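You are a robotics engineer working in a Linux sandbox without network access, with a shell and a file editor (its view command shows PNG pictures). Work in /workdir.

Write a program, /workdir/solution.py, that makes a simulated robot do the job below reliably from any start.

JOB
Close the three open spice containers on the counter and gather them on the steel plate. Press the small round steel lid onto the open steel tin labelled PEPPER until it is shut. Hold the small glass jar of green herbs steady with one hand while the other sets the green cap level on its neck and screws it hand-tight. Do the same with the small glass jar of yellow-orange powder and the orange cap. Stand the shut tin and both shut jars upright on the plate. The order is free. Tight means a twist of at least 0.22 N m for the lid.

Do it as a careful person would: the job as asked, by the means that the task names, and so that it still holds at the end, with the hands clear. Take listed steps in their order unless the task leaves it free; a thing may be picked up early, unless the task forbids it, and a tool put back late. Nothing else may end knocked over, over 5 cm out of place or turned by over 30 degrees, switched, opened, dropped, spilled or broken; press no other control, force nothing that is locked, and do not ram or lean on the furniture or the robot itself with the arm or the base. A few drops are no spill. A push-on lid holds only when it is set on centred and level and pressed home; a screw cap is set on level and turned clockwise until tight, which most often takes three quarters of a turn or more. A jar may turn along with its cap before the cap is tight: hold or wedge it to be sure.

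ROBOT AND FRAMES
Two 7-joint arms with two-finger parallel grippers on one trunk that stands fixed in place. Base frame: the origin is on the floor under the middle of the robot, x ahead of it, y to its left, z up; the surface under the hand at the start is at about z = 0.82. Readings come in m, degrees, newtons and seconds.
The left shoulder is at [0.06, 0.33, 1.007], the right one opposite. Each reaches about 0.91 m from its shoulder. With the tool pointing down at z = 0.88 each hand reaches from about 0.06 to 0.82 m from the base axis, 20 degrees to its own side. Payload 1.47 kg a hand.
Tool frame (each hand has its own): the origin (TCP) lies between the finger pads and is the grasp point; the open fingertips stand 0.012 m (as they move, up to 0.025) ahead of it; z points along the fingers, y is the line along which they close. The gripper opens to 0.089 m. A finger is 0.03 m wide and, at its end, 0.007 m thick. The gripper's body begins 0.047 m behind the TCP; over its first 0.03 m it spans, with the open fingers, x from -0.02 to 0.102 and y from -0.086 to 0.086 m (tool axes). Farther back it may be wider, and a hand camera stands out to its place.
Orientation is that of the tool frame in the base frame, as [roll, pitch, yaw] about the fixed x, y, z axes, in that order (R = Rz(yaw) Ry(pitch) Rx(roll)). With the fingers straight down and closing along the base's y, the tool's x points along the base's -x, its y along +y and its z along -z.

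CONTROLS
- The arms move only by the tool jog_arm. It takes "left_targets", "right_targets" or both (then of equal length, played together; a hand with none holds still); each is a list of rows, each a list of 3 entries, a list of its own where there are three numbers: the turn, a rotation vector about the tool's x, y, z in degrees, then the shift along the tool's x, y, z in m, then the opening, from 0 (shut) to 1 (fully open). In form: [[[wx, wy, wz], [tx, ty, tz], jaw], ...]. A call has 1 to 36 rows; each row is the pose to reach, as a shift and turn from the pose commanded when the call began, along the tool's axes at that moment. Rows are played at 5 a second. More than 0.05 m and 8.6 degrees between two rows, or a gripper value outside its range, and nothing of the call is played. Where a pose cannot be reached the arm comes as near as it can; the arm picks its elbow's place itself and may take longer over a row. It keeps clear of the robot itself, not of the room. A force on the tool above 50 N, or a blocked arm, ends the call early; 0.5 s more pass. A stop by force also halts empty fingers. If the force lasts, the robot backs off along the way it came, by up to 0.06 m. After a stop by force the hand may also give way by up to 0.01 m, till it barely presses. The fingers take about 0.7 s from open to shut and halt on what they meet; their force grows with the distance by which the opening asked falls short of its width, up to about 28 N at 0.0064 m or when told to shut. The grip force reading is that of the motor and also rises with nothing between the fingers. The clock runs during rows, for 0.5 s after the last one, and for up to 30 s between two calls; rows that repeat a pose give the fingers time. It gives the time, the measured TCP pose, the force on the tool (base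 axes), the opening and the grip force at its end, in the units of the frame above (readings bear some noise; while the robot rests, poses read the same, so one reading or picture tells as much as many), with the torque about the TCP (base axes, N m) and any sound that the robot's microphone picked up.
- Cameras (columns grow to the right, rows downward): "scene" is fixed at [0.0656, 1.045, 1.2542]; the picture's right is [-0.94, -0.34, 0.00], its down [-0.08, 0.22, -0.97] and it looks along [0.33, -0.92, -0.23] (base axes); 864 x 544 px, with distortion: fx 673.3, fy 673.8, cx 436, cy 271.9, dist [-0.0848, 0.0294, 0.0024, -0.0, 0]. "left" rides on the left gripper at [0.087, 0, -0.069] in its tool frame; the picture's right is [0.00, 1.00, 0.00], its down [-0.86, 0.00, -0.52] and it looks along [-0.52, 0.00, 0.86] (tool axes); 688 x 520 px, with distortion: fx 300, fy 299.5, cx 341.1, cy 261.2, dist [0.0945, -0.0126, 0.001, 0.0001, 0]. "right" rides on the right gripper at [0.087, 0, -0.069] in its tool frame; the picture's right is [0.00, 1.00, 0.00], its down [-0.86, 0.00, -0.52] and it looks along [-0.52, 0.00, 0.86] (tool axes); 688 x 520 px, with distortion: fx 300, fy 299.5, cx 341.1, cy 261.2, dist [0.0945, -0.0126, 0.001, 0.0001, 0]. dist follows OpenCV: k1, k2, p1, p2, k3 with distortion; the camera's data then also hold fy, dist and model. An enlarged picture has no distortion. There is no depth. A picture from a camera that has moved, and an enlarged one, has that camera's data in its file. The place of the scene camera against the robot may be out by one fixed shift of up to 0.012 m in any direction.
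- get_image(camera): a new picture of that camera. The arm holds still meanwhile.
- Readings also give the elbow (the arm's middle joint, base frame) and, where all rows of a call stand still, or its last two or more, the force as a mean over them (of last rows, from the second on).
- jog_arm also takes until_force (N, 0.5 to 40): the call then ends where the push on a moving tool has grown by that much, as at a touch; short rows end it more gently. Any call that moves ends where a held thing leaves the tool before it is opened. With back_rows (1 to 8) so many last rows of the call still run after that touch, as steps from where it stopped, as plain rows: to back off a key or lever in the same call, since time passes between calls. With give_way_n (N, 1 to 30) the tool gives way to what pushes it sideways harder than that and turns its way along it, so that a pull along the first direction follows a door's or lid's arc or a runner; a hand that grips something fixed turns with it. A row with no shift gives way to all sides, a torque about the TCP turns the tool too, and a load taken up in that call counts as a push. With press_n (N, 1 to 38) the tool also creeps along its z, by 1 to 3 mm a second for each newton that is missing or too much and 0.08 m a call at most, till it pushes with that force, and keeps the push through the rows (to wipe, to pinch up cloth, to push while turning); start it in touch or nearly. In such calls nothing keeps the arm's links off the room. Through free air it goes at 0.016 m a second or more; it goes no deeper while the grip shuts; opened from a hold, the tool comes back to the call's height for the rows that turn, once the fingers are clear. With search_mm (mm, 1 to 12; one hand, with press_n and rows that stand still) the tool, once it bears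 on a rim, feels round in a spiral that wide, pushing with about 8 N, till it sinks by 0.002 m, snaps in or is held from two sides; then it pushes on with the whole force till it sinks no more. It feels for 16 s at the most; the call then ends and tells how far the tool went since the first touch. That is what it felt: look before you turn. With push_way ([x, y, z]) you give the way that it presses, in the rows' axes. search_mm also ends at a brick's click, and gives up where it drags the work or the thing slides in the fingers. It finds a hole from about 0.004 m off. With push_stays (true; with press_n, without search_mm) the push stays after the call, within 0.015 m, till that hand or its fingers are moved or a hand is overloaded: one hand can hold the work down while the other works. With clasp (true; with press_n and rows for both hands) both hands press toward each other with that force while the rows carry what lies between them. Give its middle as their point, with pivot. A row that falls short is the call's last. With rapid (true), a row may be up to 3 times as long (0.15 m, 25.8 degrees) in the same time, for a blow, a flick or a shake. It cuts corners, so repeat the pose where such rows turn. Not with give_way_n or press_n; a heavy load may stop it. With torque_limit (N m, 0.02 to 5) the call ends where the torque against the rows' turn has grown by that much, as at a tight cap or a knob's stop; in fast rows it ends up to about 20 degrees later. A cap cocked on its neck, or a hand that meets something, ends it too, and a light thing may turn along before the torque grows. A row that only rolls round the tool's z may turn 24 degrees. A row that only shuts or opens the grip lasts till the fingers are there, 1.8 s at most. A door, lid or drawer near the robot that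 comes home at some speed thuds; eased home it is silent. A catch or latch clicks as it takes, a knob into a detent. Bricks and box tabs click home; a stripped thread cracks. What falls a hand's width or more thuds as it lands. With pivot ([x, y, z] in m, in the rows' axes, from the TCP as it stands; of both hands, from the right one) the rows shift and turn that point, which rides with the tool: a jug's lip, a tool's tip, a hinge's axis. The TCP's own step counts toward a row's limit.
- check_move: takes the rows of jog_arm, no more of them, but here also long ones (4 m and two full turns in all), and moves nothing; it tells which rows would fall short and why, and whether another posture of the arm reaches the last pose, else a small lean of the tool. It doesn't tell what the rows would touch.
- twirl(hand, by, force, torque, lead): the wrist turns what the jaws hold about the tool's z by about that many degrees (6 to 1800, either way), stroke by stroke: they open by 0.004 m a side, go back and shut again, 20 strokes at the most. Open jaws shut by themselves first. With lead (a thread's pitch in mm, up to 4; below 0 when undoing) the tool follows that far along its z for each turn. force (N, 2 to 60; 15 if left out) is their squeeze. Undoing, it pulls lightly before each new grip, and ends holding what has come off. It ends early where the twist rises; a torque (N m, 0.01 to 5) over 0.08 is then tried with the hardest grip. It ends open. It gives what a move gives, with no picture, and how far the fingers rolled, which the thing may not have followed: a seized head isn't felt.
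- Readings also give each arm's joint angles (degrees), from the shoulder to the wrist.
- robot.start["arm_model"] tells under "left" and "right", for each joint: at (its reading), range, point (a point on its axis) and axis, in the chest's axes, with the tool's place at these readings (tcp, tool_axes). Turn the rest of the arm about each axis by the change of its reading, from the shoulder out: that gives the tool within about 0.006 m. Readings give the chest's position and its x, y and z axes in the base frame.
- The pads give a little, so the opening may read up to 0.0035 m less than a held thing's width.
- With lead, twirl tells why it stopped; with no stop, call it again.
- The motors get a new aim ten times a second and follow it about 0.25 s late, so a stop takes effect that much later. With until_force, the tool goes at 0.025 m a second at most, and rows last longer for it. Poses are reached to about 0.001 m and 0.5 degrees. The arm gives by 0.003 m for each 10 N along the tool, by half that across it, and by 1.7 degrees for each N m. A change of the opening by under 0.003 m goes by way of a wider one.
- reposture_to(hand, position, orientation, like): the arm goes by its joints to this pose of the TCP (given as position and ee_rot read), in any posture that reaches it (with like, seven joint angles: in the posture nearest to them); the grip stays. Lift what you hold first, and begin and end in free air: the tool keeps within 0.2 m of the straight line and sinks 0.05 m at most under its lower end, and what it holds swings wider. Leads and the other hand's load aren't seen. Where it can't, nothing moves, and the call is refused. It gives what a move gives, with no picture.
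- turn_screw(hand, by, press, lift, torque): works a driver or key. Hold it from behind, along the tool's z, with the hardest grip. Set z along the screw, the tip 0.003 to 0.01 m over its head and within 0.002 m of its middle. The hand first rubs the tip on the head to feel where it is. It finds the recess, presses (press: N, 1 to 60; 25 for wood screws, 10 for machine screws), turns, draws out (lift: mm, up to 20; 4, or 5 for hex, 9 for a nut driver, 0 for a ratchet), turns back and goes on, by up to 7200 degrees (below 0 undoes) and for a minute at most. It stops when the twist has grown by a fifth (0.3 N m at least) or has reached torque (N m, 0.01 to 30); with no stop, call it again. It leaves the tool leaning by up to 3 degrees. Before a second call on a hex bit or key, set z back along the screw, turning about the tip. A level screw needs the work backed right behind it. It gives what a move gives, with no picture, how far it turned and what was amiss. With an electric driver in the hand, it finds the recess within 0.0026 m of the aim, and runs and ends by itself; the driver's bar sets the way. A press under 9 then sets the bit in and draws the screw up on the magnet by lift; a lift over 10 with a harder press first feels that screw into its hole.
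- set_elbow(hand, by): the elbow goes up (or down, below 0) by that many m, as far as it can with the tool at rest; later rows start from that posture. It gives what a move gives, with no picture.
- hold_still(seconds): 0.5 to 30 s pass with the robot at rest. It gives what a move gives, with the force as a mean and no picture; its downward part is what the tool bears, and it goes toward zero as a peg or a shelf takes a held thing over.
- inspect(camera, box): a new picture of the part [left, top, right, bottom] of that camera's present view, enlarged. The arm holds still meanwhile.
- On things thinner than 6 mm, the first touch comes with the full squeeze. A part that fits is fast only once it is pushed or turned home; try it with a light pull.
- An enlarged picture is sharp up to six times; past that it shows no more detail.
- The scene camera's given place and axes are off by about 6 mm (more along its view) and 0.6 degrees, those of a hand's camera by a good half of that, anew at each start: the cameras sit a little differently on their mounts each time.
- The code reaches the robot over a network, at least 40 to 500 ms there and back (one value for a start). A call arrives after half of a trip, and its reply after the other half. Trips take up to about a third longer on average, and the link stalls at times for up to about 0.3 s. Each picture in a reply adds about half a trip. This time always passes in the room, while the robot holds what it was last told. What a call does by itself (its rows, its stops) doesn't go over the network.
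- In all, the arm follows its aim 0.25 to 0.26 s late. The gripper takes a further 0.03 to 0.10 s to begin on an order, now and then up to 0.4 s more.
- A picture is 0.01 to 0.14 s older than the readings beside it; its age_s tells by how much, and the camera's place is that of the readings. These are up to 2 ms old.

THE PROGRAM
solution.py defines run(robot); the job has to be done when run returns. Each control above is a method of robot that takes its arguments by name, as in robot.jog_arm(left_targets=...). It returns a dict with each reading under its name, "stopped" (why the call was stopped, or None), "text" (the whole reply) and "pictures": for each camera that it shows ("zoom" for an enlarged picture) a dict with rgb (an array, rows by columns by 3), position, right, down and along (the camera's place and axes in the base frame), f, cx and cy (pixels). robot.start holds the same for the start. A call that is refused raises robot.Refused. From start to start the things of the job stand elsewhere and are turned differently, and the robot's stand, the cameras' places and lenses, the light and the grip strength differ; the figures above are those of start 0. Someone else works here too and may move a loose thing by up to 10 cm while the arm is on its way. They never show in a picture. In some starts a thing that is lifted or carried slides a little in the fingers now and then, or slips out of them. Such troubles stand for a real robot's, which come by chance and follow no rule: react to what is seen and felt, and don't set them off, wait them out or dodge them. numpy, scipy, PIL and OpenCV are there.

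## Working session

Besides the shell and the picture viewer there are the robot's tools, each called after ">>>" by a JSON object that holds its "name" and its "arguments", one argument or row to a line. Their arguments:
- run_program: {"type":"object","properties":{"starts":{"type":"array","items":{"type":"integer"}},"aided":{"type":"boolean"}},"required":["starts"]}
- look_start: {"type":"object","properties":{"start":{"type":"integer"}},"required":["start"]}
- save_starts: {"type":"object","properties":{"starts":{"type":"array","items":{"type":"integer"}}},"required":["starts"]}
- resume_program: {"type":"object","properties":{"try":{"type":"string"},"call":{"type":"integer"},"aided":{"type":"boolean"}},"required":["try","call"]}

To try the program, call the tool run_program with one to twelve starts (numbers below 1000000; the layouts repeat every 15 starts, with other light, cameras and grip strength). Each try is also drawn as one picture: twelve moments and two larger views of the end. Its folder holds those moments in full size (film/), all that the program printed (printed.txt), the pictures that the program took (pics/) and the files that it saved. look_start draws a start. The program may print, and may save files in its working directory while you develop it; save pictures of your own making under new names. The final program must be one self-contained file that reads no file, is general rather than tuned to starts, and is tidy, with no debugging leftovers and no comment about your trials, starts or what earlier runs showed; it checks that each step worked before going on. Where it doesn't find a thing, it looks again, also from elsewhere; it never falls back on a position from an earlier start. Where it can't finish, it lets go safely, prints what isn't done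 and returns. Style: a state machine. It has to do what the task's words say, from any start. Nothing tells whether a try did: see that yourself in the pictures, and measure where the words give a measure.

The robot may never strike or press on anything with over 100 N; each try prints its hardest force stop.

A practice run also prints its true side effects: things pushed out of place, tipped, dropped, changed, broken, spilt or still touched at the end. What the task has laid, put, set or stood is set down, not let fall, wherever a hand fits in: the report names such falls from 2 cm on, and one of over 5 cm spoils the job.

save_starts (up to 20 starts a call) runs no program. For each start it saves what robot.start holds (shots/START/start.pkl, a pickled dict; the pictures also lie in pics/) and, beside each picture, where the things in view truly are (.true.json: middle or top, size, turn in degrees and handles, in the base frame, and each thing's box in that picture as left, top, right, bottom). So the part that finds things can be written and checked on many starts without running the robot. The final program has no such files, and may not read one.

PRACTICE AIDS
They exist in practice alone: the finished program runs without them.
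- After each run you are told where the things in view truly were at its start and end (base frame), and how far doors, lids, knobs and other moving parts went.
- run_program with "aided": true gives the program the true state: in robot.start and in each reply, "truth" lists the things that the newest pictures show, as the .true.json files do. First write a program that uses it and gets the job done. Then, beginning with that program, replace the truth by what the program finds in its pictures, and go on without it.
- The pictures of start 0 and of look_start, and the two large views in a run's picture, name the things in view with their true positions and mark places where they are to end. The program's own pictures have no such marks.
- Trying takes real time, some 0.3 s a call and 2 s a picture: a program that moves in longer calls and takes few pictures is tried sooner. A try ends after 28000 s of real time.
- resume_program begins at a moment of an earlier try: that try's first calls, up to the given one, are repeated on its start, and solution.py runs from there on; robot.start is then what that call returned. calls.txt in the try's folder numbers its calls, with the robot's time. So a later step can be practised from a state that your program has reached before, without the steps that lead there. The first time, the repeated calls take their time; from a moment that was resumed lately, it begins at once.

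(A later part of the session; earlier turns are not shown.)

```bash
cd /workdir; ls; ls dev runs; wc -l dev/*.py; cat dev/build.sh; cat dev/p1_motion.py
```

```text
__pycache__
dev
pics
runs
shots
solution.py
start0
dev:
build.sh
core.py
data.py
e1.py
e2.py
e3.py
e4.py
e5.py
e6.py
e7.py
hooks.py
kin.py
layouts.pkl
lib0.py
logs.py
mont.py
old_p1.py
old_p2.py
old_p2b.py
p1_motion.py
p2_vision.py
p2b_survey.py
p3_plan.py
p4_job.py
t_cal.py
t_fit.py
t_like.py
t_plan.py
t_wide.py
tour.py
wide.py
x1.py

runs:
002_start0
003_start10
004_start11
005_start11
006_start11
007_start11
008_start11
009_start15
009_start16
009_start17
009_start18
009_start19
009_start20
009_start21
009_start22
011_start0
011_start3
012_start0
013_start0
014_start0
015_start0
015_start1
015_start11
015_start12
015_start13
015_start2
015_start4
015_start5
015_start6
015_start7
015_start8
015_start9
  1125 dev/core.py
    15 dev/data.py
    19 dev/e1.py
    26 dev/e2.py
    29 dev/e3.py
    22 dev/e4.py
    23 dev/e5.py
    34 dev/e6.py
    26 dev/e7.py
    75 dev/hooks.py
    39 dev/kin.py
    54 dev/lib0.py
    11 dev/logs.py
    11 dev/mont.py
   192 dev/old_p1.py
   125 dev/old_p2.py
    96 dev/old_p2b.py
   221 dev/p1_motion.py
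   131 dev/p2_vision.py
    96 dev/p2b_survey.py
   227 dev/p3_plan.py
   450 dev/p4_job.py
    17 dev/t_cal.py
    25 dev/t_fit.py
    20 dev/t_like.py
    31 dev/t_plan.py
    15 dev/t_wide.py
    39 dev/tour.py
    36 dev/wide.py
    25 dev/x1.py
  3255 total
#!/bin/bash
cd /workdir/dev
cat p1_motion.py p2_vision.py p2b_survey.py p3_plan.py p4_job.py > core.py
if [ "$1" = final ]; then cp core.py ../solution.py; else cat core.py hooks.py > ../solution.py; fi
python -m py_compile ../solution.py && python -m pyflakes core.py 2>/dev/null; wc -l ../solution.py
"""Close the pepper tin and the two spice jars, and stand all three on the steel plate."""
import math
from dataclasses import dataclass
from enum import Enum, auto

import cv2
import numpy as np
from scipy.optimize import least_squares
from scipy.spatial import ConvexHull
from scipy.spatial.transform import Rotation

COUNTER = 0.82
UP = np.array([0.0, 0.0, 1.0])
SHOULDER = {"left": np.array([0.06, 0.33, 1.007]), "right": np.array([0.06, -0.33, 1.007])}
OUTWARD = {"left": 1.0, "right": -1.0}
FULL_OPENING = 0.089
TRAVEL_HEIGHT = 1.0
DOWN = 90.0                                     # dip of a hand that points straight down


class Trouble(Exception):
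    """A step did not work out."""


# ---------------------------------------------------------------- geometry

def wrap(degrees):
    return (degrees + 180.0) % 360.0 - 180.0


def heading(degrees):
    return np.array([math.cos(math.radians(degrees)), math.sin(math.radians(degrees))])


def bearing(vector):
    return math.degrees(math.atan2(vector[1], vector[0]))


def at(xy, z):
    return np.array([xy[0], xy[1], z], float)


def distance(a, b):
    return math.hypot(a[0] - b[0], a[1] - b[1])


def tool_axes(azimuth, dip):
    """Axes of a hand whose fingers point `dip` degrees below the horizon toward `azimuth`.

    The fingers close level. The camera is on top, or toward the azimuth if they point straight down.
    """
    ahead, sin, cos = at(heading(azimuth), 0.0), math.sin(math.radians(dip)), math.cos(math.radians(dip))
    x, z = sin * ahead + cos * UP, cos * ahead - sin * UP
    return np.column_stack([x, np.cross(z, x), z])


def radial(side, xy):
    """Azimuth from a shoulder to a place."""
    return bearing(np.asarray(xy)[:2] - SHOULDER[side][:2])


def tip_length(opening):
    """How far the fingertips stand ahead of the TCP; the fingers swing on links."""
    return math.sqrt(0.0547 ** 2 - (opening / 2 - 0.0095) ** 2) - 0.030


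def reaches(side, position, azimuth, dip=DOWN):
    """Whether a hand that points about down gets to this pose with some reach and wrist roll to spare."""
    wrist = position - 0.247 * tool_axes(azimuth, dip)[:, 2] - SHOULDER[side]
    out = math.hypot(wrist[0], wrist[1]) - 0.076
    roll = abs(wrap(azimuth - radial(side, position)))
    return out > 0.15 and math.hypot(out, wrist[2]) < 0.632 and roll <= (150.0 if dip == DOWN else 60.0)


def upright_posture(side, xy):
    """Rough joint angles, elbow up, of an arm whose hand points down."""
    return [-OUTWARD[side] * radial(side, xy), -22.0, 0.0, 110.0, 0.0, 80.0, 0.0]


def level_posture(xy):
    """Rough joint angles, elbow up, of the left arm when its hand lies level and points to the right."""
    stretch = distance(xy, SHOULDER["left"]) - 0.55
    return [-radial("left", xy) - 22.0, 18.0 + 120.0 * stretch, 0.0, 128.0 - 200.0 * stretch, 110.0, 72.0, -155.0]


# ---------------------------------------------------------------- arms

class Link:
    """The robot and its latest readings."""

    def __init__(self, robot):
        self.robot = robot
        self.readings = robot.start

    def call(self, control, **arguments):
        try:
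            reply = getattr(self.robot, control)(**arguments)
        except self.robot.Refused as refusal:
            raise Trouble(f"{control} was refused: {refusal}") from refusal
        if "left_position" in reply:
            self.readings = reply
        return reply


class Arm:
    """One arm, moved by poses in the base frame: position, azimuth and dip."""

    def __init__(self, link, side):
        self.link, self.side = link, side
        self.opening = FULL_OPENING
        self.mount = None                       # how far its camera sits off its given place, in tool axes
        self.load = None                        # the thing that it carries
        self.load_foot = None                   # the middle of that thing's foot, in tool axes
        self.resync()

    def read(self, name):
        return self.link.readings[f"{self.side}_{name}"]

    @property
    def position(self):
        return np.array(self.read("position"))

    @property
    def axes(self):
        return Rotation.from_euler("xyz", self.read("ee_rot"), degrees=True).as_matrix()

    def resync(self):
        """Take the measured pose for the commanded one."""
        self.aim, self.aim_axes = self.position, self.axes
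        self.azimuth = bearing(self.aim_axes[:, 1]) + 90.0
        fingers = self.aim_axes[:, 2]
        self.dip = math.degrees(math.atan2(-fingers[2], fingers[:2] @ heading(self.azimuth)))

    def play(self, poses, **options):
        """Play (position, axes) poses as the rows of one call."""
        rows = [[Rotation.from_matrix(self.aim_axes.T @ axes).as_rotvec(degrees=True).tolist(),
                 (self.aim_axes.T @ (position - self.aim)).tolist(),
                 self.opening / FULL_OPENING] for position, axes in poses]
        return self.link.call("jog_arm", **{f"{self.side}_targets": rows}, **options)

    def unwound(self, position, azimuth):
        """The value of this azimuth that the wrist gets to without running into its stop."""
        roll = OUTWARD[self.side] * self.read("joint angles")[6]
        now = roll + wrap(self.azimuth - radial(self.side, self.aim) - roll)
        swing = wrap(radial(self.side, position) - radial(self.side, self.aim))
        return self.azimuth + swing + wrap(azimuth - radial(self.side, position)) - now

    def move(self, position=None, azimuth=None, dip=None, step=0.04, turn=8.0, rest=0, **options):
        """Go straight to a pose. Gives the reply; a stop ends the move where it is."""
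        position = self.aim if position is None else np.array(position, float)
        dip = self.dip if dip is None else dip
        if azimuth is None or azimuth == self.azimuth:
            azimuth = self.azimuth
        elif dip > 45.0:
            azimuth = self.unwound(position, azimuth)
        else:
            azimuth = self.azimuth + wrap(azimuth - self.azimuth)
        first = np.array([*self.aim, self.azimuth, self.dip])
        change = np.array([*position, azimuth, dip]) - first
        count = max(1, math.ceil(np.linalg.norm(change[:3]) / step), math.ceil(math.hypot(*change[3:]) / turn))
        way = [first + change * min(1.0, k / count) for k in range(1, count + rest + 1)]
        calls = max(math.ceil(len(way) / 36), math.ceil(abs(change[3]) / 160.0), 1)
        for part in np.array_split(way, calls):
            poses = [(row[:3], tool_axes(*row[3:])) for row in part]
            origin, reply = self.aim, self.play(poses, **options)
            (self.aim, self.aim_axes), (self.azimuth, self.dip) = poses[-1], part[-1][3:]
            if reply["stopped"]:
                line = self.aim - origin
                if "row's line" in reply["stopped"] and not change[3:].any():
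                    self.aim = origin + line * ((self.position - origin) @ line) / (line @ line)
                else:
                    self.resync()
                break
        return reply

    def near_aim(self, metres, degrees):
        turn = Rotation.from_matrix(self.aim_axes.T @ self.axes).magnitude()
        return np.linalg.norm(self.position - self.aim) < metres and math.degrees(turn) < degrees

    def go(self, position=None, azimuth=None, dip=None, **options):
        """A move through free air that has to arrive."""
        position = self.aim if position is None else position
        azimuth, dip = self.azimuth if azimuth is None else azimuth, self.dip if dip is None else dip
        for _ in range(3):
            stopped = self.move(position, azimuth, dip, **options)["stopped"]
            if stopped:
                raise Trouble(f"the {self.side} hand was {stopped}")
            if not self.near_aim(0.0025, 1.0):
                self.move(rest=1)
            if self.near_aim(0.0025, 1.0):
                return
            self.resync()
        raise Trouble(f"the {self.side} hand falls short of its goal")

    def fly(self, position, azimuth, dip=DOWN):
        """Go to a pose by way of a height that clears everything on the counter."""
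        if self.aim[2] < TRAVEL_HEIGHT - 0.005:
            self.go(at(self.aim, TRAVEL_HEIGHT))
        if position[2] < TRAVEL_HEIGHT:
            self.go(at(position, TRAVEL_HEIGHT), azimuth, dip)
        self.go(position, azimuth, dip, rest=1)

    def lower(self, z, force=4.0, step=0.004):
        """Go down to a height or to the first touch; tells whether it touched."""
        return bool(self.move(at(self.aim, z), step=step, until_force=force)["stopped"])

    def set_opening(self, opening):
        """Open or shut the fingers; gives the width that they then read."""
        self.opening = min(opening, FULL_OPENING)
        self.play([(self.aim, self.aim_axes)])
        return self.read("gripper_width")

    def repose(self, position, azimuth, dip, like):
        """Change to another posture by the joints, in free air."""
        angles = Rotation.from_matrix(tool_axes(azimuth, dip)).as_euler("xyz", degrees=True)
        reply = self.link.call("reposture_to", hand=self.side, position=list(map(float, position)),
                               orientation=angles.tolist(), like=list(map(float, like)))
        self.resync()
        if reply["stopped"] or np.linalg.norm(self.position - position) > 0.01:
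            raise Trouble(f"the {self.side} arm did not get into its posture")
```

```bash
cd /workdir; cat dev/p2_vision.py dev/p2b_survey.py
```

```text
# ---------------------------------------------------------------- what the things look like

@dataclass(frozen=True)
class Shape:
    """A round thing. Heights count from its foot."""
    radius: float
    height: float
    rings: tuple                                # the (radius, height) rings that make its outline
    colour: str
    grip: float = 0.0                           # height of the TCP when it is gripped from above
    seat: float = 0.0                           # of a cover: its foot's height on the container


CAP_RINGS = ((0.0195, 0.001), (0.0195, 0.016))
JAR_RINGS = ((0.0213, 0.004), (0.0217, 0.070), (0.0173, 0.098))
SHAPES = {
    "plate": Shape(0.104, 0.020, ((0.104, 0.020),), "steel"),
    "green jar": Shape(0.0215, 0.100, JAR_RINGS, "olive", grip=0.073),
    "orange jar": Shape(0.0215, 0.100, JAR_RINGS, "yellow", grip=0.073),
    "tin": Shape(0.036, 0.075, ((0.036, 0.075),), "steel", grip=0.065),
    "lid": Shape(0.0395, 0.014, ((0.0379, 0.0125),), "steel", grip=0.018, seat=0.064),
    "green cap": Shape(0.0195, 0.018, CAP_RINGS, "green", grip=0.027, seat=0.086),
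    "orange cap": Shape(0.0195, 0.018, CAP_RINGS, "orange", grip=0.027, seat=0.086),
}
COVERS = {"tin": "lid", "green jar": "green cap", "orange jar": "orange cap"}


def sample(image, pixels):
    """The image's values at these (column, row) places, 0 outside of it."""
    flat = pixels.reshape(-1, 2).astype(np.float32)
    padded = np.resize(flat, (math.ceil(len(flat) / 1024), 1024, 2))
    values = cv2.remap(image, padded, None, cv2.INTER_LINEAR)
    return values.reshape(-1, *image.shape[2:])[:len(flat)].reshape(*pixels.shape[:-1], *image.shape[2:])


class View:
    """A picture and its camera, which sits off its given place by `shift`."""

    def __init__(self, picture, shift=0.0):
        self.rgb = picture["rgb"].astype(np.float32)
        self.axes = np.column_stack([picture["right"], picture["down"], picture["along"]])
        self.origin = np.array(picture["position"]) + shift
        self.focal = np.array([picture["f"], picture.get("fy", picture["f"])])
        self.centre = np.array([picture["cx"], picture["cy"]])
        self.k1, self.k2 = picture.get("dist", (0.0, 0.0))[:2]

    def project(self, points):
        local = (points - self.origin) @ self.axes
        flat = local[..., :2] / np.maximum(local[..., 2:], 1e-3)
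        spread = np.minimum((flat ** 2).sum(-1, keepdims=True), 3.0)
        return flat * (1 + self.k1 * spread + self.k2 * spread ** 2) * self.focal + self.centre

    def scale(self, point):
        """Pixels to the metre at this point."""
        return self.focal[0] / max((point - self.origin) @ self.axes[:, 2], 0.01)

    def signal(self, colour):
        """An image that is high on a thing of this colour and low on the dark counter."""
        red, green, blue = np.moveaxis(self.rgb, -1, 0)
        if colour == "steel":
            return np.log(self.rgb.mean(-1) + 20.0)
        tint = {"green": green - red, "olive": green - blue, "orange": red - blue, "yellow": red - blue}[colour]
        return 2.0 * tint / (self.rgb.max(-1) + 60.0)


def outline(view, shape, foot, axes=np.eye(3), count=96):
    """Points on the outline of a thing as this view sees it, in the thing's own frame, and the outward normals in the picture."""
    angles = np.linspace(0, 2 * np.pi, count, endpoint=False)
    points = np.concatenate([np.column_stack([r * np.cos(angles), r * np.sin(angles), np.full(count, z)])
                             for r, z in shape.rings])
    pixels = view.project(foot + points @ axes.T)
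    hull = ConvexHull(pixels).vertices
    hull = np.append(hull, hull[0])
    along = np.append(0.0, np.cumsum(np.linalg.norm(np.diff(pixels[hull], axis=0), axis=1)))
    even = np.linspace(0, along[-1], count, endpoint=False)
    points = np.column_stack([np.interp(even, along, points[hull, k]) for k in range(3)])
    pixels = view.project(foot + points @ axes.T)
    tangents = np.roll(pixels, -1, 0) - np.roll(pixels, 1, 0)
    normals = np.column_stack([tangents[:, 1], -tangents[:, 0]])
    return points, normals / np.linalg.norm(normals, axis=1, keepdims=True)


def edge_slopes(image, blur):
    smooth = cv2.GaussianBlur(image, (0, 0), blur)
    return np.dstack([cv2.Sobel(smooth, cv2.CV_32F, 1, 0), cv2.Sobel(smooth, cv2.CV_32F, 0, 1)]) * (blur * 2.5 / 8)


def find_edges(slopes, pixels, normals, span):
    """For each outline point, the place of the steepest fall within `span` pixels along its normal, and that fall."""
    steps = np.linspace(-span, span, 41)
    places = pixels[:, None] + steps[:, None] * normals[:, None]
    falls = -(sample(slopes, places) * normals[:, None]).sum(-1)
    best, rows = falls.argmax(1), np.arange(len(pixels))
    return places[rows, best], np.where((best > 0) & (best < 40), falls[rows, best], 0.0)


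def fit_standing(view, shape, guess, search=0.02, on_jar=False):
    """Fit an upright thing's outline near `guess`, its foot's middle. Of a cap on a jar, the side where the jar shows is left out.

    Gives its place, how much higher than the guess its size makes it seem, and the share of its outline that shows.
    """
    image, scale = view.signal(shape.colour), view.scale(guess + shape.height * UP)
    downward = view.project(guess - 0.05 * UP) - view.project(guess)

    def free_outline(foot):
        points, normals = outline(view, shape, foot)
        free = normals @ downward < (0.2 if on_jar else 2.0) * np.linalg.norm(downward)
        return points[free], normals[free]

    points, normals = free_outline(guess)
    shifts = np.stack(np.meshgrid(*[np.arange(-search, search + 1e-6, 0.001)] * 2, [0.0]), -1).reshape(-1, 3)
    coarse = edge_slopes(image, max(1.0, 0.0007 * scale))
    falls = -(sample(coarse, view.project(guess + shifts[:, None] + points)) * normals).sum(-1)
    foot = guess + shifts[np.clip(falls, 0.0, 0.4).mean(1).argmax()]
    fine = edge_slopes(image, max(0.8, 0.0002 * scale))
    for span in (0.003, 0.002, 0.0012):
        points, normals = free_outline(foot)
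        edges, falls = find_edges(fine, view.project(foot + points), normals, max(span * scale, 2.0))
        weights = np.clip(falls / 0.3, 0.0, 1.0)

        def misfit(place):
            return ((view.project(place + points) - edges) * normals).sum(1) / scale

        foot = least_squares(lambda place: np.append(weights * misfit(place), 0.02 * (place[2] - guess[2])),
                             foot, loss="cauchy", f_scale=0.0003, x_scale=0.001).x
    shown = (falls > 0.15) & (np.abs(misfit(foot)) < max(0.0008, 1.0 / scale))
    sight = foot + points[:, 2].mean() * UP - view.origin
    rise = foot[2] - guess[2]
    return (foot - sight * rise / sight[2])[:2], rise, shown.mean()


# ---------------------------------------------------------------- finding things in wide views

def ramp(values, low, high):
    return np.clip((values - low) / (high - low), 0.0, 1.0)


def arc(inner, outer, z, first=0.0, last=345.0, count=24):
    """Pairs of points on either side of a ring's edge: away from the camera, across, and up."""
    angles = np.radians(np.linspace(first, last, count))
    rays = np.column_stack([np.cos(angles), np.sin(angles), np.zeros(count)])
    return np.stack([inner * rays + z * UP, outer * rays + z * UP], 1)


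def flanks(inner, outer, heights):
    return np.concatenate([arc(inner, outer, z, 90.0, 270.0, 2) for z in heights])


def probes(name, slack):
    """Groups of (mask, point pairs); on the thing the mask is high at each first point and low at the second."""
    shape = SHAPES[name]
    radius, z = shape.rings[0]
    if name == "tin":
        return [("ridge", arc(radius - 0.0006, radius + slack + 0.003, z)),
                ("ridge", arc(radius - 0.0006, radius - slack - 0.004, z))]
    if shape.colour == "steel":
        return [("steel", arc(radius - slack, radius + slack, z))]
    if name.endswith("cap"):
        return [(shape.colour, np.concatenate([arc(0.014, 0.023 + slack, 0.016, -90.0, 90.0, 7),
                                               arc(0.012, 0.023 + slack, 0.002, 90.0, 270.0, 7)]))]
    wide = 0.024 + slack
    return [(shape.colour, np.concatenate([flanks(0.011, wide, (0.054, 0.061, 0.068)), flanks(0.003, wide, (0.058, 0.066))])),
            (shape.colour + " or label", np.concatenate([flanks(0.012, wide, (0.022, 0.036)),
                                                         arc(0.012, wide, 0.008, 90.0, 270.0, 7)]))]


class WideView(View):
    """A hand camera's whole picture, with masks for the colours of the things."""

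    HUES = {"green": (98.0, 155.0, 0.22), "olive": (56.0, 92.0, 0.22), "orange": (14.0, 46.0, 0.34), "yellow": (31.0, 56.0, 0.50)}

    def __init__(self, picture, shift=0.0):
        super().__init__(picture, shift)
        hue, saturation, value = np.moveaxis(cv2.cvtColor(self.rgb / 255.0, cv2.COLOR_RGB2HSV), -1, 0)
        label = ramp(value, 0.5, 0.7) * ramp(saturation, 0.35, 0.25)
        self.masks = {"steel": np.log(self.rgb.min(-1) + 20.0) / 0.7}
        self.masks["ridge"] = 2.0 * self.masks["steel"]
        for colour, (first, last, least) in self.HUES.items():
            self.masks[colour] = (ramp(hue, first - 4, first + 4) * ramp(hue, last + 4, last - 4)
                                  * ramp(saturation, least - 0.08, least + 0.08) * ramp(value, 0.15, 0.3))
            self.masks[colour + " or label"] = np.maximum(self.masks[colour], label)
        self.masks = {key: mask.astype(np.float32) for key, mask in self.masks.items()}
        self.clear = np.ones(hue.shape, np.float32)
        rows, columns = hue.shape
        for side in (-1, 1):
            finger = np.array([(108, 50), (180, 50), (345, 200), (345, 260), (108, 260)]) * (side, 1) + self.centre
            cv2.fillPoly(self.clear, [finger.astype(np.int32)], 0.0)
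        cv2.rectangle(self.clear, (0, 0), (columns - 1, rows - 1), 0.0, 4)

    def likeness(self, name, feet, slack):
        """How much the picture looks like this thing standing at each of these places, and how much of it would show."""
        away = (feet - self.origin) * (1.0, 1.0, 0.0) + (1e-6, 0.0, 0.0)
        away /= np.linalg.norm(away, axis=1, keepdims=True)
        frames = np.stack([away, np.cross(UP, away), np.broadcast_to(UP, away.shape)], 1)
        scores, shown = [], []
        for key, pairs in probes(name, slack):
            pixels = self.project(feet[:, None] + pairs.reshape(-1, 3) @ frames).reshape(len(feet), -1, 2, 2)
            mask, seen = self.masks[key], sample(self.clear, pixels[:, :, 0])
            peaks = cv2.dilate(mask, np.ones((3, 3) if slack > 0.003 else (2, 2), np.uint8)) if key == "ridge" else mask
            contrast = np.clip(sample(peaks, pixels[:, :, 0]) - sample(mask, pixels[:, :, 1]), -0.5, 1.0)
            scores.append(np.maximum((contrast * seen).sum(1) / (seen.sum(1) + 0.5), 0.0))
            shown.append(seen.mean(1))
        return np.prod(scores, 0) ** (1.0 / len(scores)), np.mean(shown, 0) ** 2


def candidates(views, name, floor=COUNTER):
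    """The likeliest places of a thing within the robot's reach, as (score, xy), best first."""
    grid = np.stack(np.meshgrid(np.arange(0.24, 0.82, 0.005), np.arange(-0.64, 0.56, 0.005), [floor]), -1).reshape(-1, 3)
    nearby = np.stack(np.meshgrid(*[np.linspace(-0.0075, 0.0075, 11)] * 2, [0.0]), -1).reshape(-1, 3)

    def pooled(results):
        scores, shown = np.array(results).transpose(1, 0, 2)
        return (scores * shown).sum(0) / (shown.sum(0) + 0.15)

    rough = pooled([view.likeness(name, grid, 0.005) for view in views])
    found = []
    for _ in range(8):
        peak = grid[rough.argmax()]
        rough[np.linalg.norm(grid - peak, axis=1) < 0.025] = -1.0
        results = [view.likeness(name, peak + nearby, 0.0025) for view in views]
        bests = [(score * shown).argmax() for score, shown in results]
        weights = np.array([score[k] * shown[k] for k, (score, shown) in zip(bests, results)]) + 1e-6
        score = pooled([(score[[k]], shown[[k]]) for k, (score, shown) in zip(bests, results)])[0]
        found.append((score, (peak + weights @ nearby[bests] / weights.sum())[:2]))
    return sorted(found, key=lambda candidate: -candidate[0])
```

```bash
cd /workdir; cat dev/p3_plan.py
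```

```text
# ---------------------------------------------------------------- the things and the room between them

PLATE_FLOOR = COUNTER + 0.004
SLOTS = {"tin": (0.036, 0.0), "green jar": (0.049, -130.0), "orange jar": (0.049, 130.0)}
LEANING = 68.0                                  # dip of a hand that leans out to reach farther
LIFT = 0.035                                    # how high a container is carried
HOLD_HEIGHT, HOLD_DIP, HOLD_RUN = COUNTER + 0.059, 6.0, 0.08
LEAST_GAP, EASY_GAP = 0.006, 0.02


class Thing:
    """What is known about one of the things of the job."""

    def __init__(self, name):
        self.name, self.shape = name, SHAPES[name]
        self.xy, self.floor = None, COUNTER
        self.cover = None                       # the lid or cap that sits on it
        self.shut = False
        self.misses = []                        # places where a close look did not show it

    @property
    def radius(self):
        return max(self.shape.radius, self.cover.shape.radius if self.cover else 0.0)

    @property
    def face(self):
        """What shows of it from above: that part's name and the height of its foot."""
        return (self.cover.name, self.floor + self.cover.shape.seat) if self.cover else (self.name, self.floor)

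    @property
    def top(self):
        name, foot = self.face
        return foot + SHAPES[name].height

    @property
    def opening(self):
        """How wide the fingers go round it."""
        return min(2 * self.radius + 0.018, FULL_OPENING)


@dataclass(frozen=True)
class Carry:
    """How a thing gets to another place: the hand, its dip, and its azimuth at either end."""
    side: str
    dip: float
    first: float
    last: float
    merit: float


def block(*spans):
    """Points that fill a box."""
    lines = [np.linspace(first, last, math.ceil(abs(last - first) / 0.013) + 1) for first, last in spans]
    return np.stack(np.meshgrid(*lines), -1).reshape(-1, 3)


def hand_points(opening):
    """Points, in tool axes, on the body, camera, fingers and finger links of a hand."""
    half = opening / 2
    finger = np.concatenate([block((-0.016, 0.016), (half, half + 0.015), (-0.025, tip_length(opening))),
                             block((-0.016, 0.016), (half, half + 0.046), (-0.05, -0.025))])
    return np.concatenate([block((-0.028, 0.028), (-0.052, 0.052), (-0.045, -0.045)),
                           block((-0.038, 0.038), (-0.052, 0.052), (-0.075, -0.075)),
                           block((0.03, 0.112), (-0.016, 0.016), (-0.058, -0.058)),
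                           block((-0.062, -0.03), (-0.018, 0.018), (-0.078, -0.078)),
                           finger, finger * (1.0, -1.0, 1.0)])


def holder_points():
    """Points, in tool axes, that the level hand and its wrist pass on their way to a jar."""
    return np.concatenate([hand_points(FULL_OPENING),
                           block((-0.016, -0.016), (-0.09, 0.09), (-0.32 - HOLD_RUN, -0.025)),
                           block((0.0, 0.0), (0.09, 0.16), (-0.32 - HOLD_RUN, -0.18)),
                           block((-0.06, -0.06), (-0.025, 0.025), (-0.14 - HOLD_RUN, -0.075))])


def look_position(thing, xy, azimuth, dip):
    """Where the hand is when its camera looks at a thing from close by."""
    offset = (0.03, 0.0, 0.25) if thing.name == "plate" else (0.057, 0.0, 0.135)
    return at(xy, thing.top) - tool_axes(azimuth, dip) @ offset


def hold_position(xy, azimuth, back=0.0):
    return at(xy, HOLD_HEIGHT) - (0.006 + back) * tool_axes(azimuth, HOLD_DIP)[:, 2]


def stroke(xy, hold_azimuth):
    """The azimuths between which the right hand turns a cap, clear of the left hand's camera and of its own stop."""
    middle = radial("right", xy) + wrap(hold_azimuth - radial("right", xy))
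    return middle + 50.0, max(middle - 40.0, radial("right", xy) - 145.0)


class Layout:
    """The things on the counter, and where the hands find room among them."""

    def __init__(self):
        self.things = {name: Thing(name) for name in SHAPES}
        self.area = None                        # half planes round the part of the counter that the things stood on
        self.slot_turn = None

    def __getitem__(self, name):
        return self.things[name]

    @property
    def loose(self):
        """The things that stand by themselves."""
        covers = [thing.cover for thing in self.things.values()]
        return [thing for thing in self.things.values() if thing not in covers]

    def outside(self, xy):
        return (np.asarray(xy) @ self.area[:, :2].T + self.area[:, 2]).max(-1)

    def gap(self, points, *ignored):
        """The least distance of these points from the things."""
        others = [thing for thing in self.loose if thing not in ignored]
        beside = np.linalg.norm(points[:, None, :2] - [thing.xy for thing in others], axis=-1) - [thing.radius for thing in others]
        return np.maximum(beside, points[:, 2:] - [thing.top for thing in others]).min()

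    def grip(self, side, thing, foot=None, dip=DOWN):
        """The (merit, azimuth) of the best grip from above on a thing with its foot at this place, or None."""
        foot = at(thing.xy, thing.floor) if foot is None else foot
        position, points = foot + thing.shape.grip * UP, hand_points(thing.opening)
        options = []
        for roll in range(-140, 141, 10):
            azimuth = radial(side, foot) + roll
            if all(reaches(side, place, azimuth, dip) for place in (position + LIFT * UP, look_position(thing, foot, azimuth, dip))):
                placed = position + points @ tool_axes(azimuth, dip).T
                gap, overhang = self.gap(placed, thing), max(self.outside(placed[:, :2]).max(), 0.0)
                if gap >= LEAST_GAP:
                    options.append((min(gap, EASY_GAP) - 0.00004 * abs(roll) - 0.05 * overhang, azimuth))
        return max(options, default=None)

    def carry(self, thing, goal):
        """The best way to take a thing to where its foot is at `goal`, or None."""
        options = []
        for side in SHOULDER:
            for dip, cost in ((DOWN, 0.0), (LEANING, 0.01)):
                pick = self.grip(side, thing, dip=dip)
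                place = pick and self.grip(side, thing, goal, dip)
                if place:
                    options.append(Carry(side, dip, pick[1], place[1], min(pick[0], place[0]) - cost))
        return max(options, key=lambda option: option.merit, default=None)

    def route(self, thing, carry, goal):
        """The place by way of which a thing gets to `goal` low over the counter, or None. The hand turns on the first leg."""
        rim = np.array([at(thing.radius * heading(angle), -thing.shape.grip) for angle in range(0, 360, 20)])
        points, height = hand_points(2 * thing.radius), goal[2] + thing.shape.grip + LIFT
        last = carry.last

        def gap_at(xy, azimuth):
            position = at(xy, height)
            if not reaches(carry.side, position, azimuth, carry.dip):
                return -1.0
            return self.gap(position + np.concatenate([points @ tool_axes(azimuth, carry.dip).T, rim]), thing, self["plate"])

        def clear(first, second, azimuths):
            count = math.ceil(max(distance(first, second) / 0.015, abs(azimuths[1] - azimuths[0]) / 15.0)) + 1
            return all(gap_at(xy, azimuth) >= min(EASY_GAP, ends + 0.2 * min(distance(xy, thing.xy), distance(xy, goal)))
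                       for xy, azimuth in zip(np.linspace(first, second, count), np.linspace(*azimuths, count)))

        ends = min(gap_at(thing.xy, carry.first), gap_at(goal, last)) - 0.004
        ways = sorted([thing.xy, *self.grid(0.04)], key=lambda xy: distance(thing.xy, xy) + distance(xy, goal)
                      + 0.01 * distance(xy, (thing.xy + goal[:2]) / 2))
        return next((xy for xy in ways if clear(thing.xy, xy, (carry.first, last)) and clear(xy, goal[:2], (last, last))), None)

    def hold(self, jar):
        """The azimuth from which the left hand best holds a jar for the right hand, or None."""
        points, options = holder_points(), []
        for roll in range(-60, -29, 5):
            azimuth = radial("left", jar.xy) + roll
            first, last = stroke(jar.xy, azimuth)
            wrist = distance(hold_position(jar.xy, azimuth, 0.24), SHOULDER["left"])
            if 0.30 < wrist < 0.62 and first - last >= 45.0 and reaches("right", look_position(jar, jar.xy, first, DOWN), first):
                placed = hold_position(jar.xy, azimuth) + points @ tool_axes(azimuth, HOLD_DIP).T
                gap = self.gap(placed, jar, self[COVERS[jar.name]])
                if gap >= LEAST_GAP:
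                    options.append((min(gap, EASY_GAP) - 0.0002 * abs(roll + 45), azimuth))
        return max(options, default=(0.0, None))[1]

    def closing_side(self, container):
        """The hand that can close a container where the things now stand, or None."""
        cover = self[COVERS[container.name]]
        if container.name != "tin":
            return "right" if self.hold(container) is not None and (container.cover or self.grip("right", cover)) else None
        return next((side for side in SHOULDER if self.grip(side, container) and (container.cover or self.grip(side, cover))), None)

    def slot(self, container):
        """Where a container's foot goes on the plate."""
        def place(name, turn):
            radius, angle = SLOTS[name]
            return at(self["plate"].xy + radius * heading(turn + angle), PLATE_FLOOR)

        def served(turn):
            return all(any(self.grip(side, self[name], place(name, turn), dip) for side in SHOULDER for dip in (DOWN, LEANING))
                       for name in SLOTS)

        if all(self[name].floor == COUNTER for name in SLOTS):
            self.slot_turn = next(filter(served, (90.0, 60.0, 120.0, 30.0, 150.0, 0.0, 180.0)), 90.0)
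        return place(container.name, self.slot_turn)

    def workable(self, container):
        """Whether the next step with a container can be done where the things now stand."""
        return bool(self.carry(container, self.slot(container)) if container.shut else self.closing_side(container))

    def grid(self, spacing):
        places = np.stack(np.meshgrid(np.arange(0.3, 0.75, spacing), np.arange(-0.6, 0.55, spacing)), -1).reshape(-1, 2)
        return places[self.outside(places) < -0.005]

    def free_places(self, thing):
        """Places on the counter with room for a thing, the nearest first."""
        others = [other for other in self.loose if other is not thing]
        free = [xy for xy in self.grid(0.02)
                if all(distance(xy, other.xy) > thing.radius + other.radius + 0.03 for other in others)]
        return sorted(free, key=lambda xy: distance(xy, thing.xy))

    def better_place(self, thing, container):
        """The nearest place that a thing can be carried to so that `container` becomes workable, or None."""
        def helps(xy):
            home, thing.xy = thing.xy, xy
            workable = self.workable(container)
            thing.xy = home
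            return workable

        return next((xy for xy in self.free_places(thing)
                     if all(helps(xy + 0.01 * heading(angle)) for angle in (0, 90, 180, 270)) and self.carry(thing, at(xy, COUNTER))), None)
```

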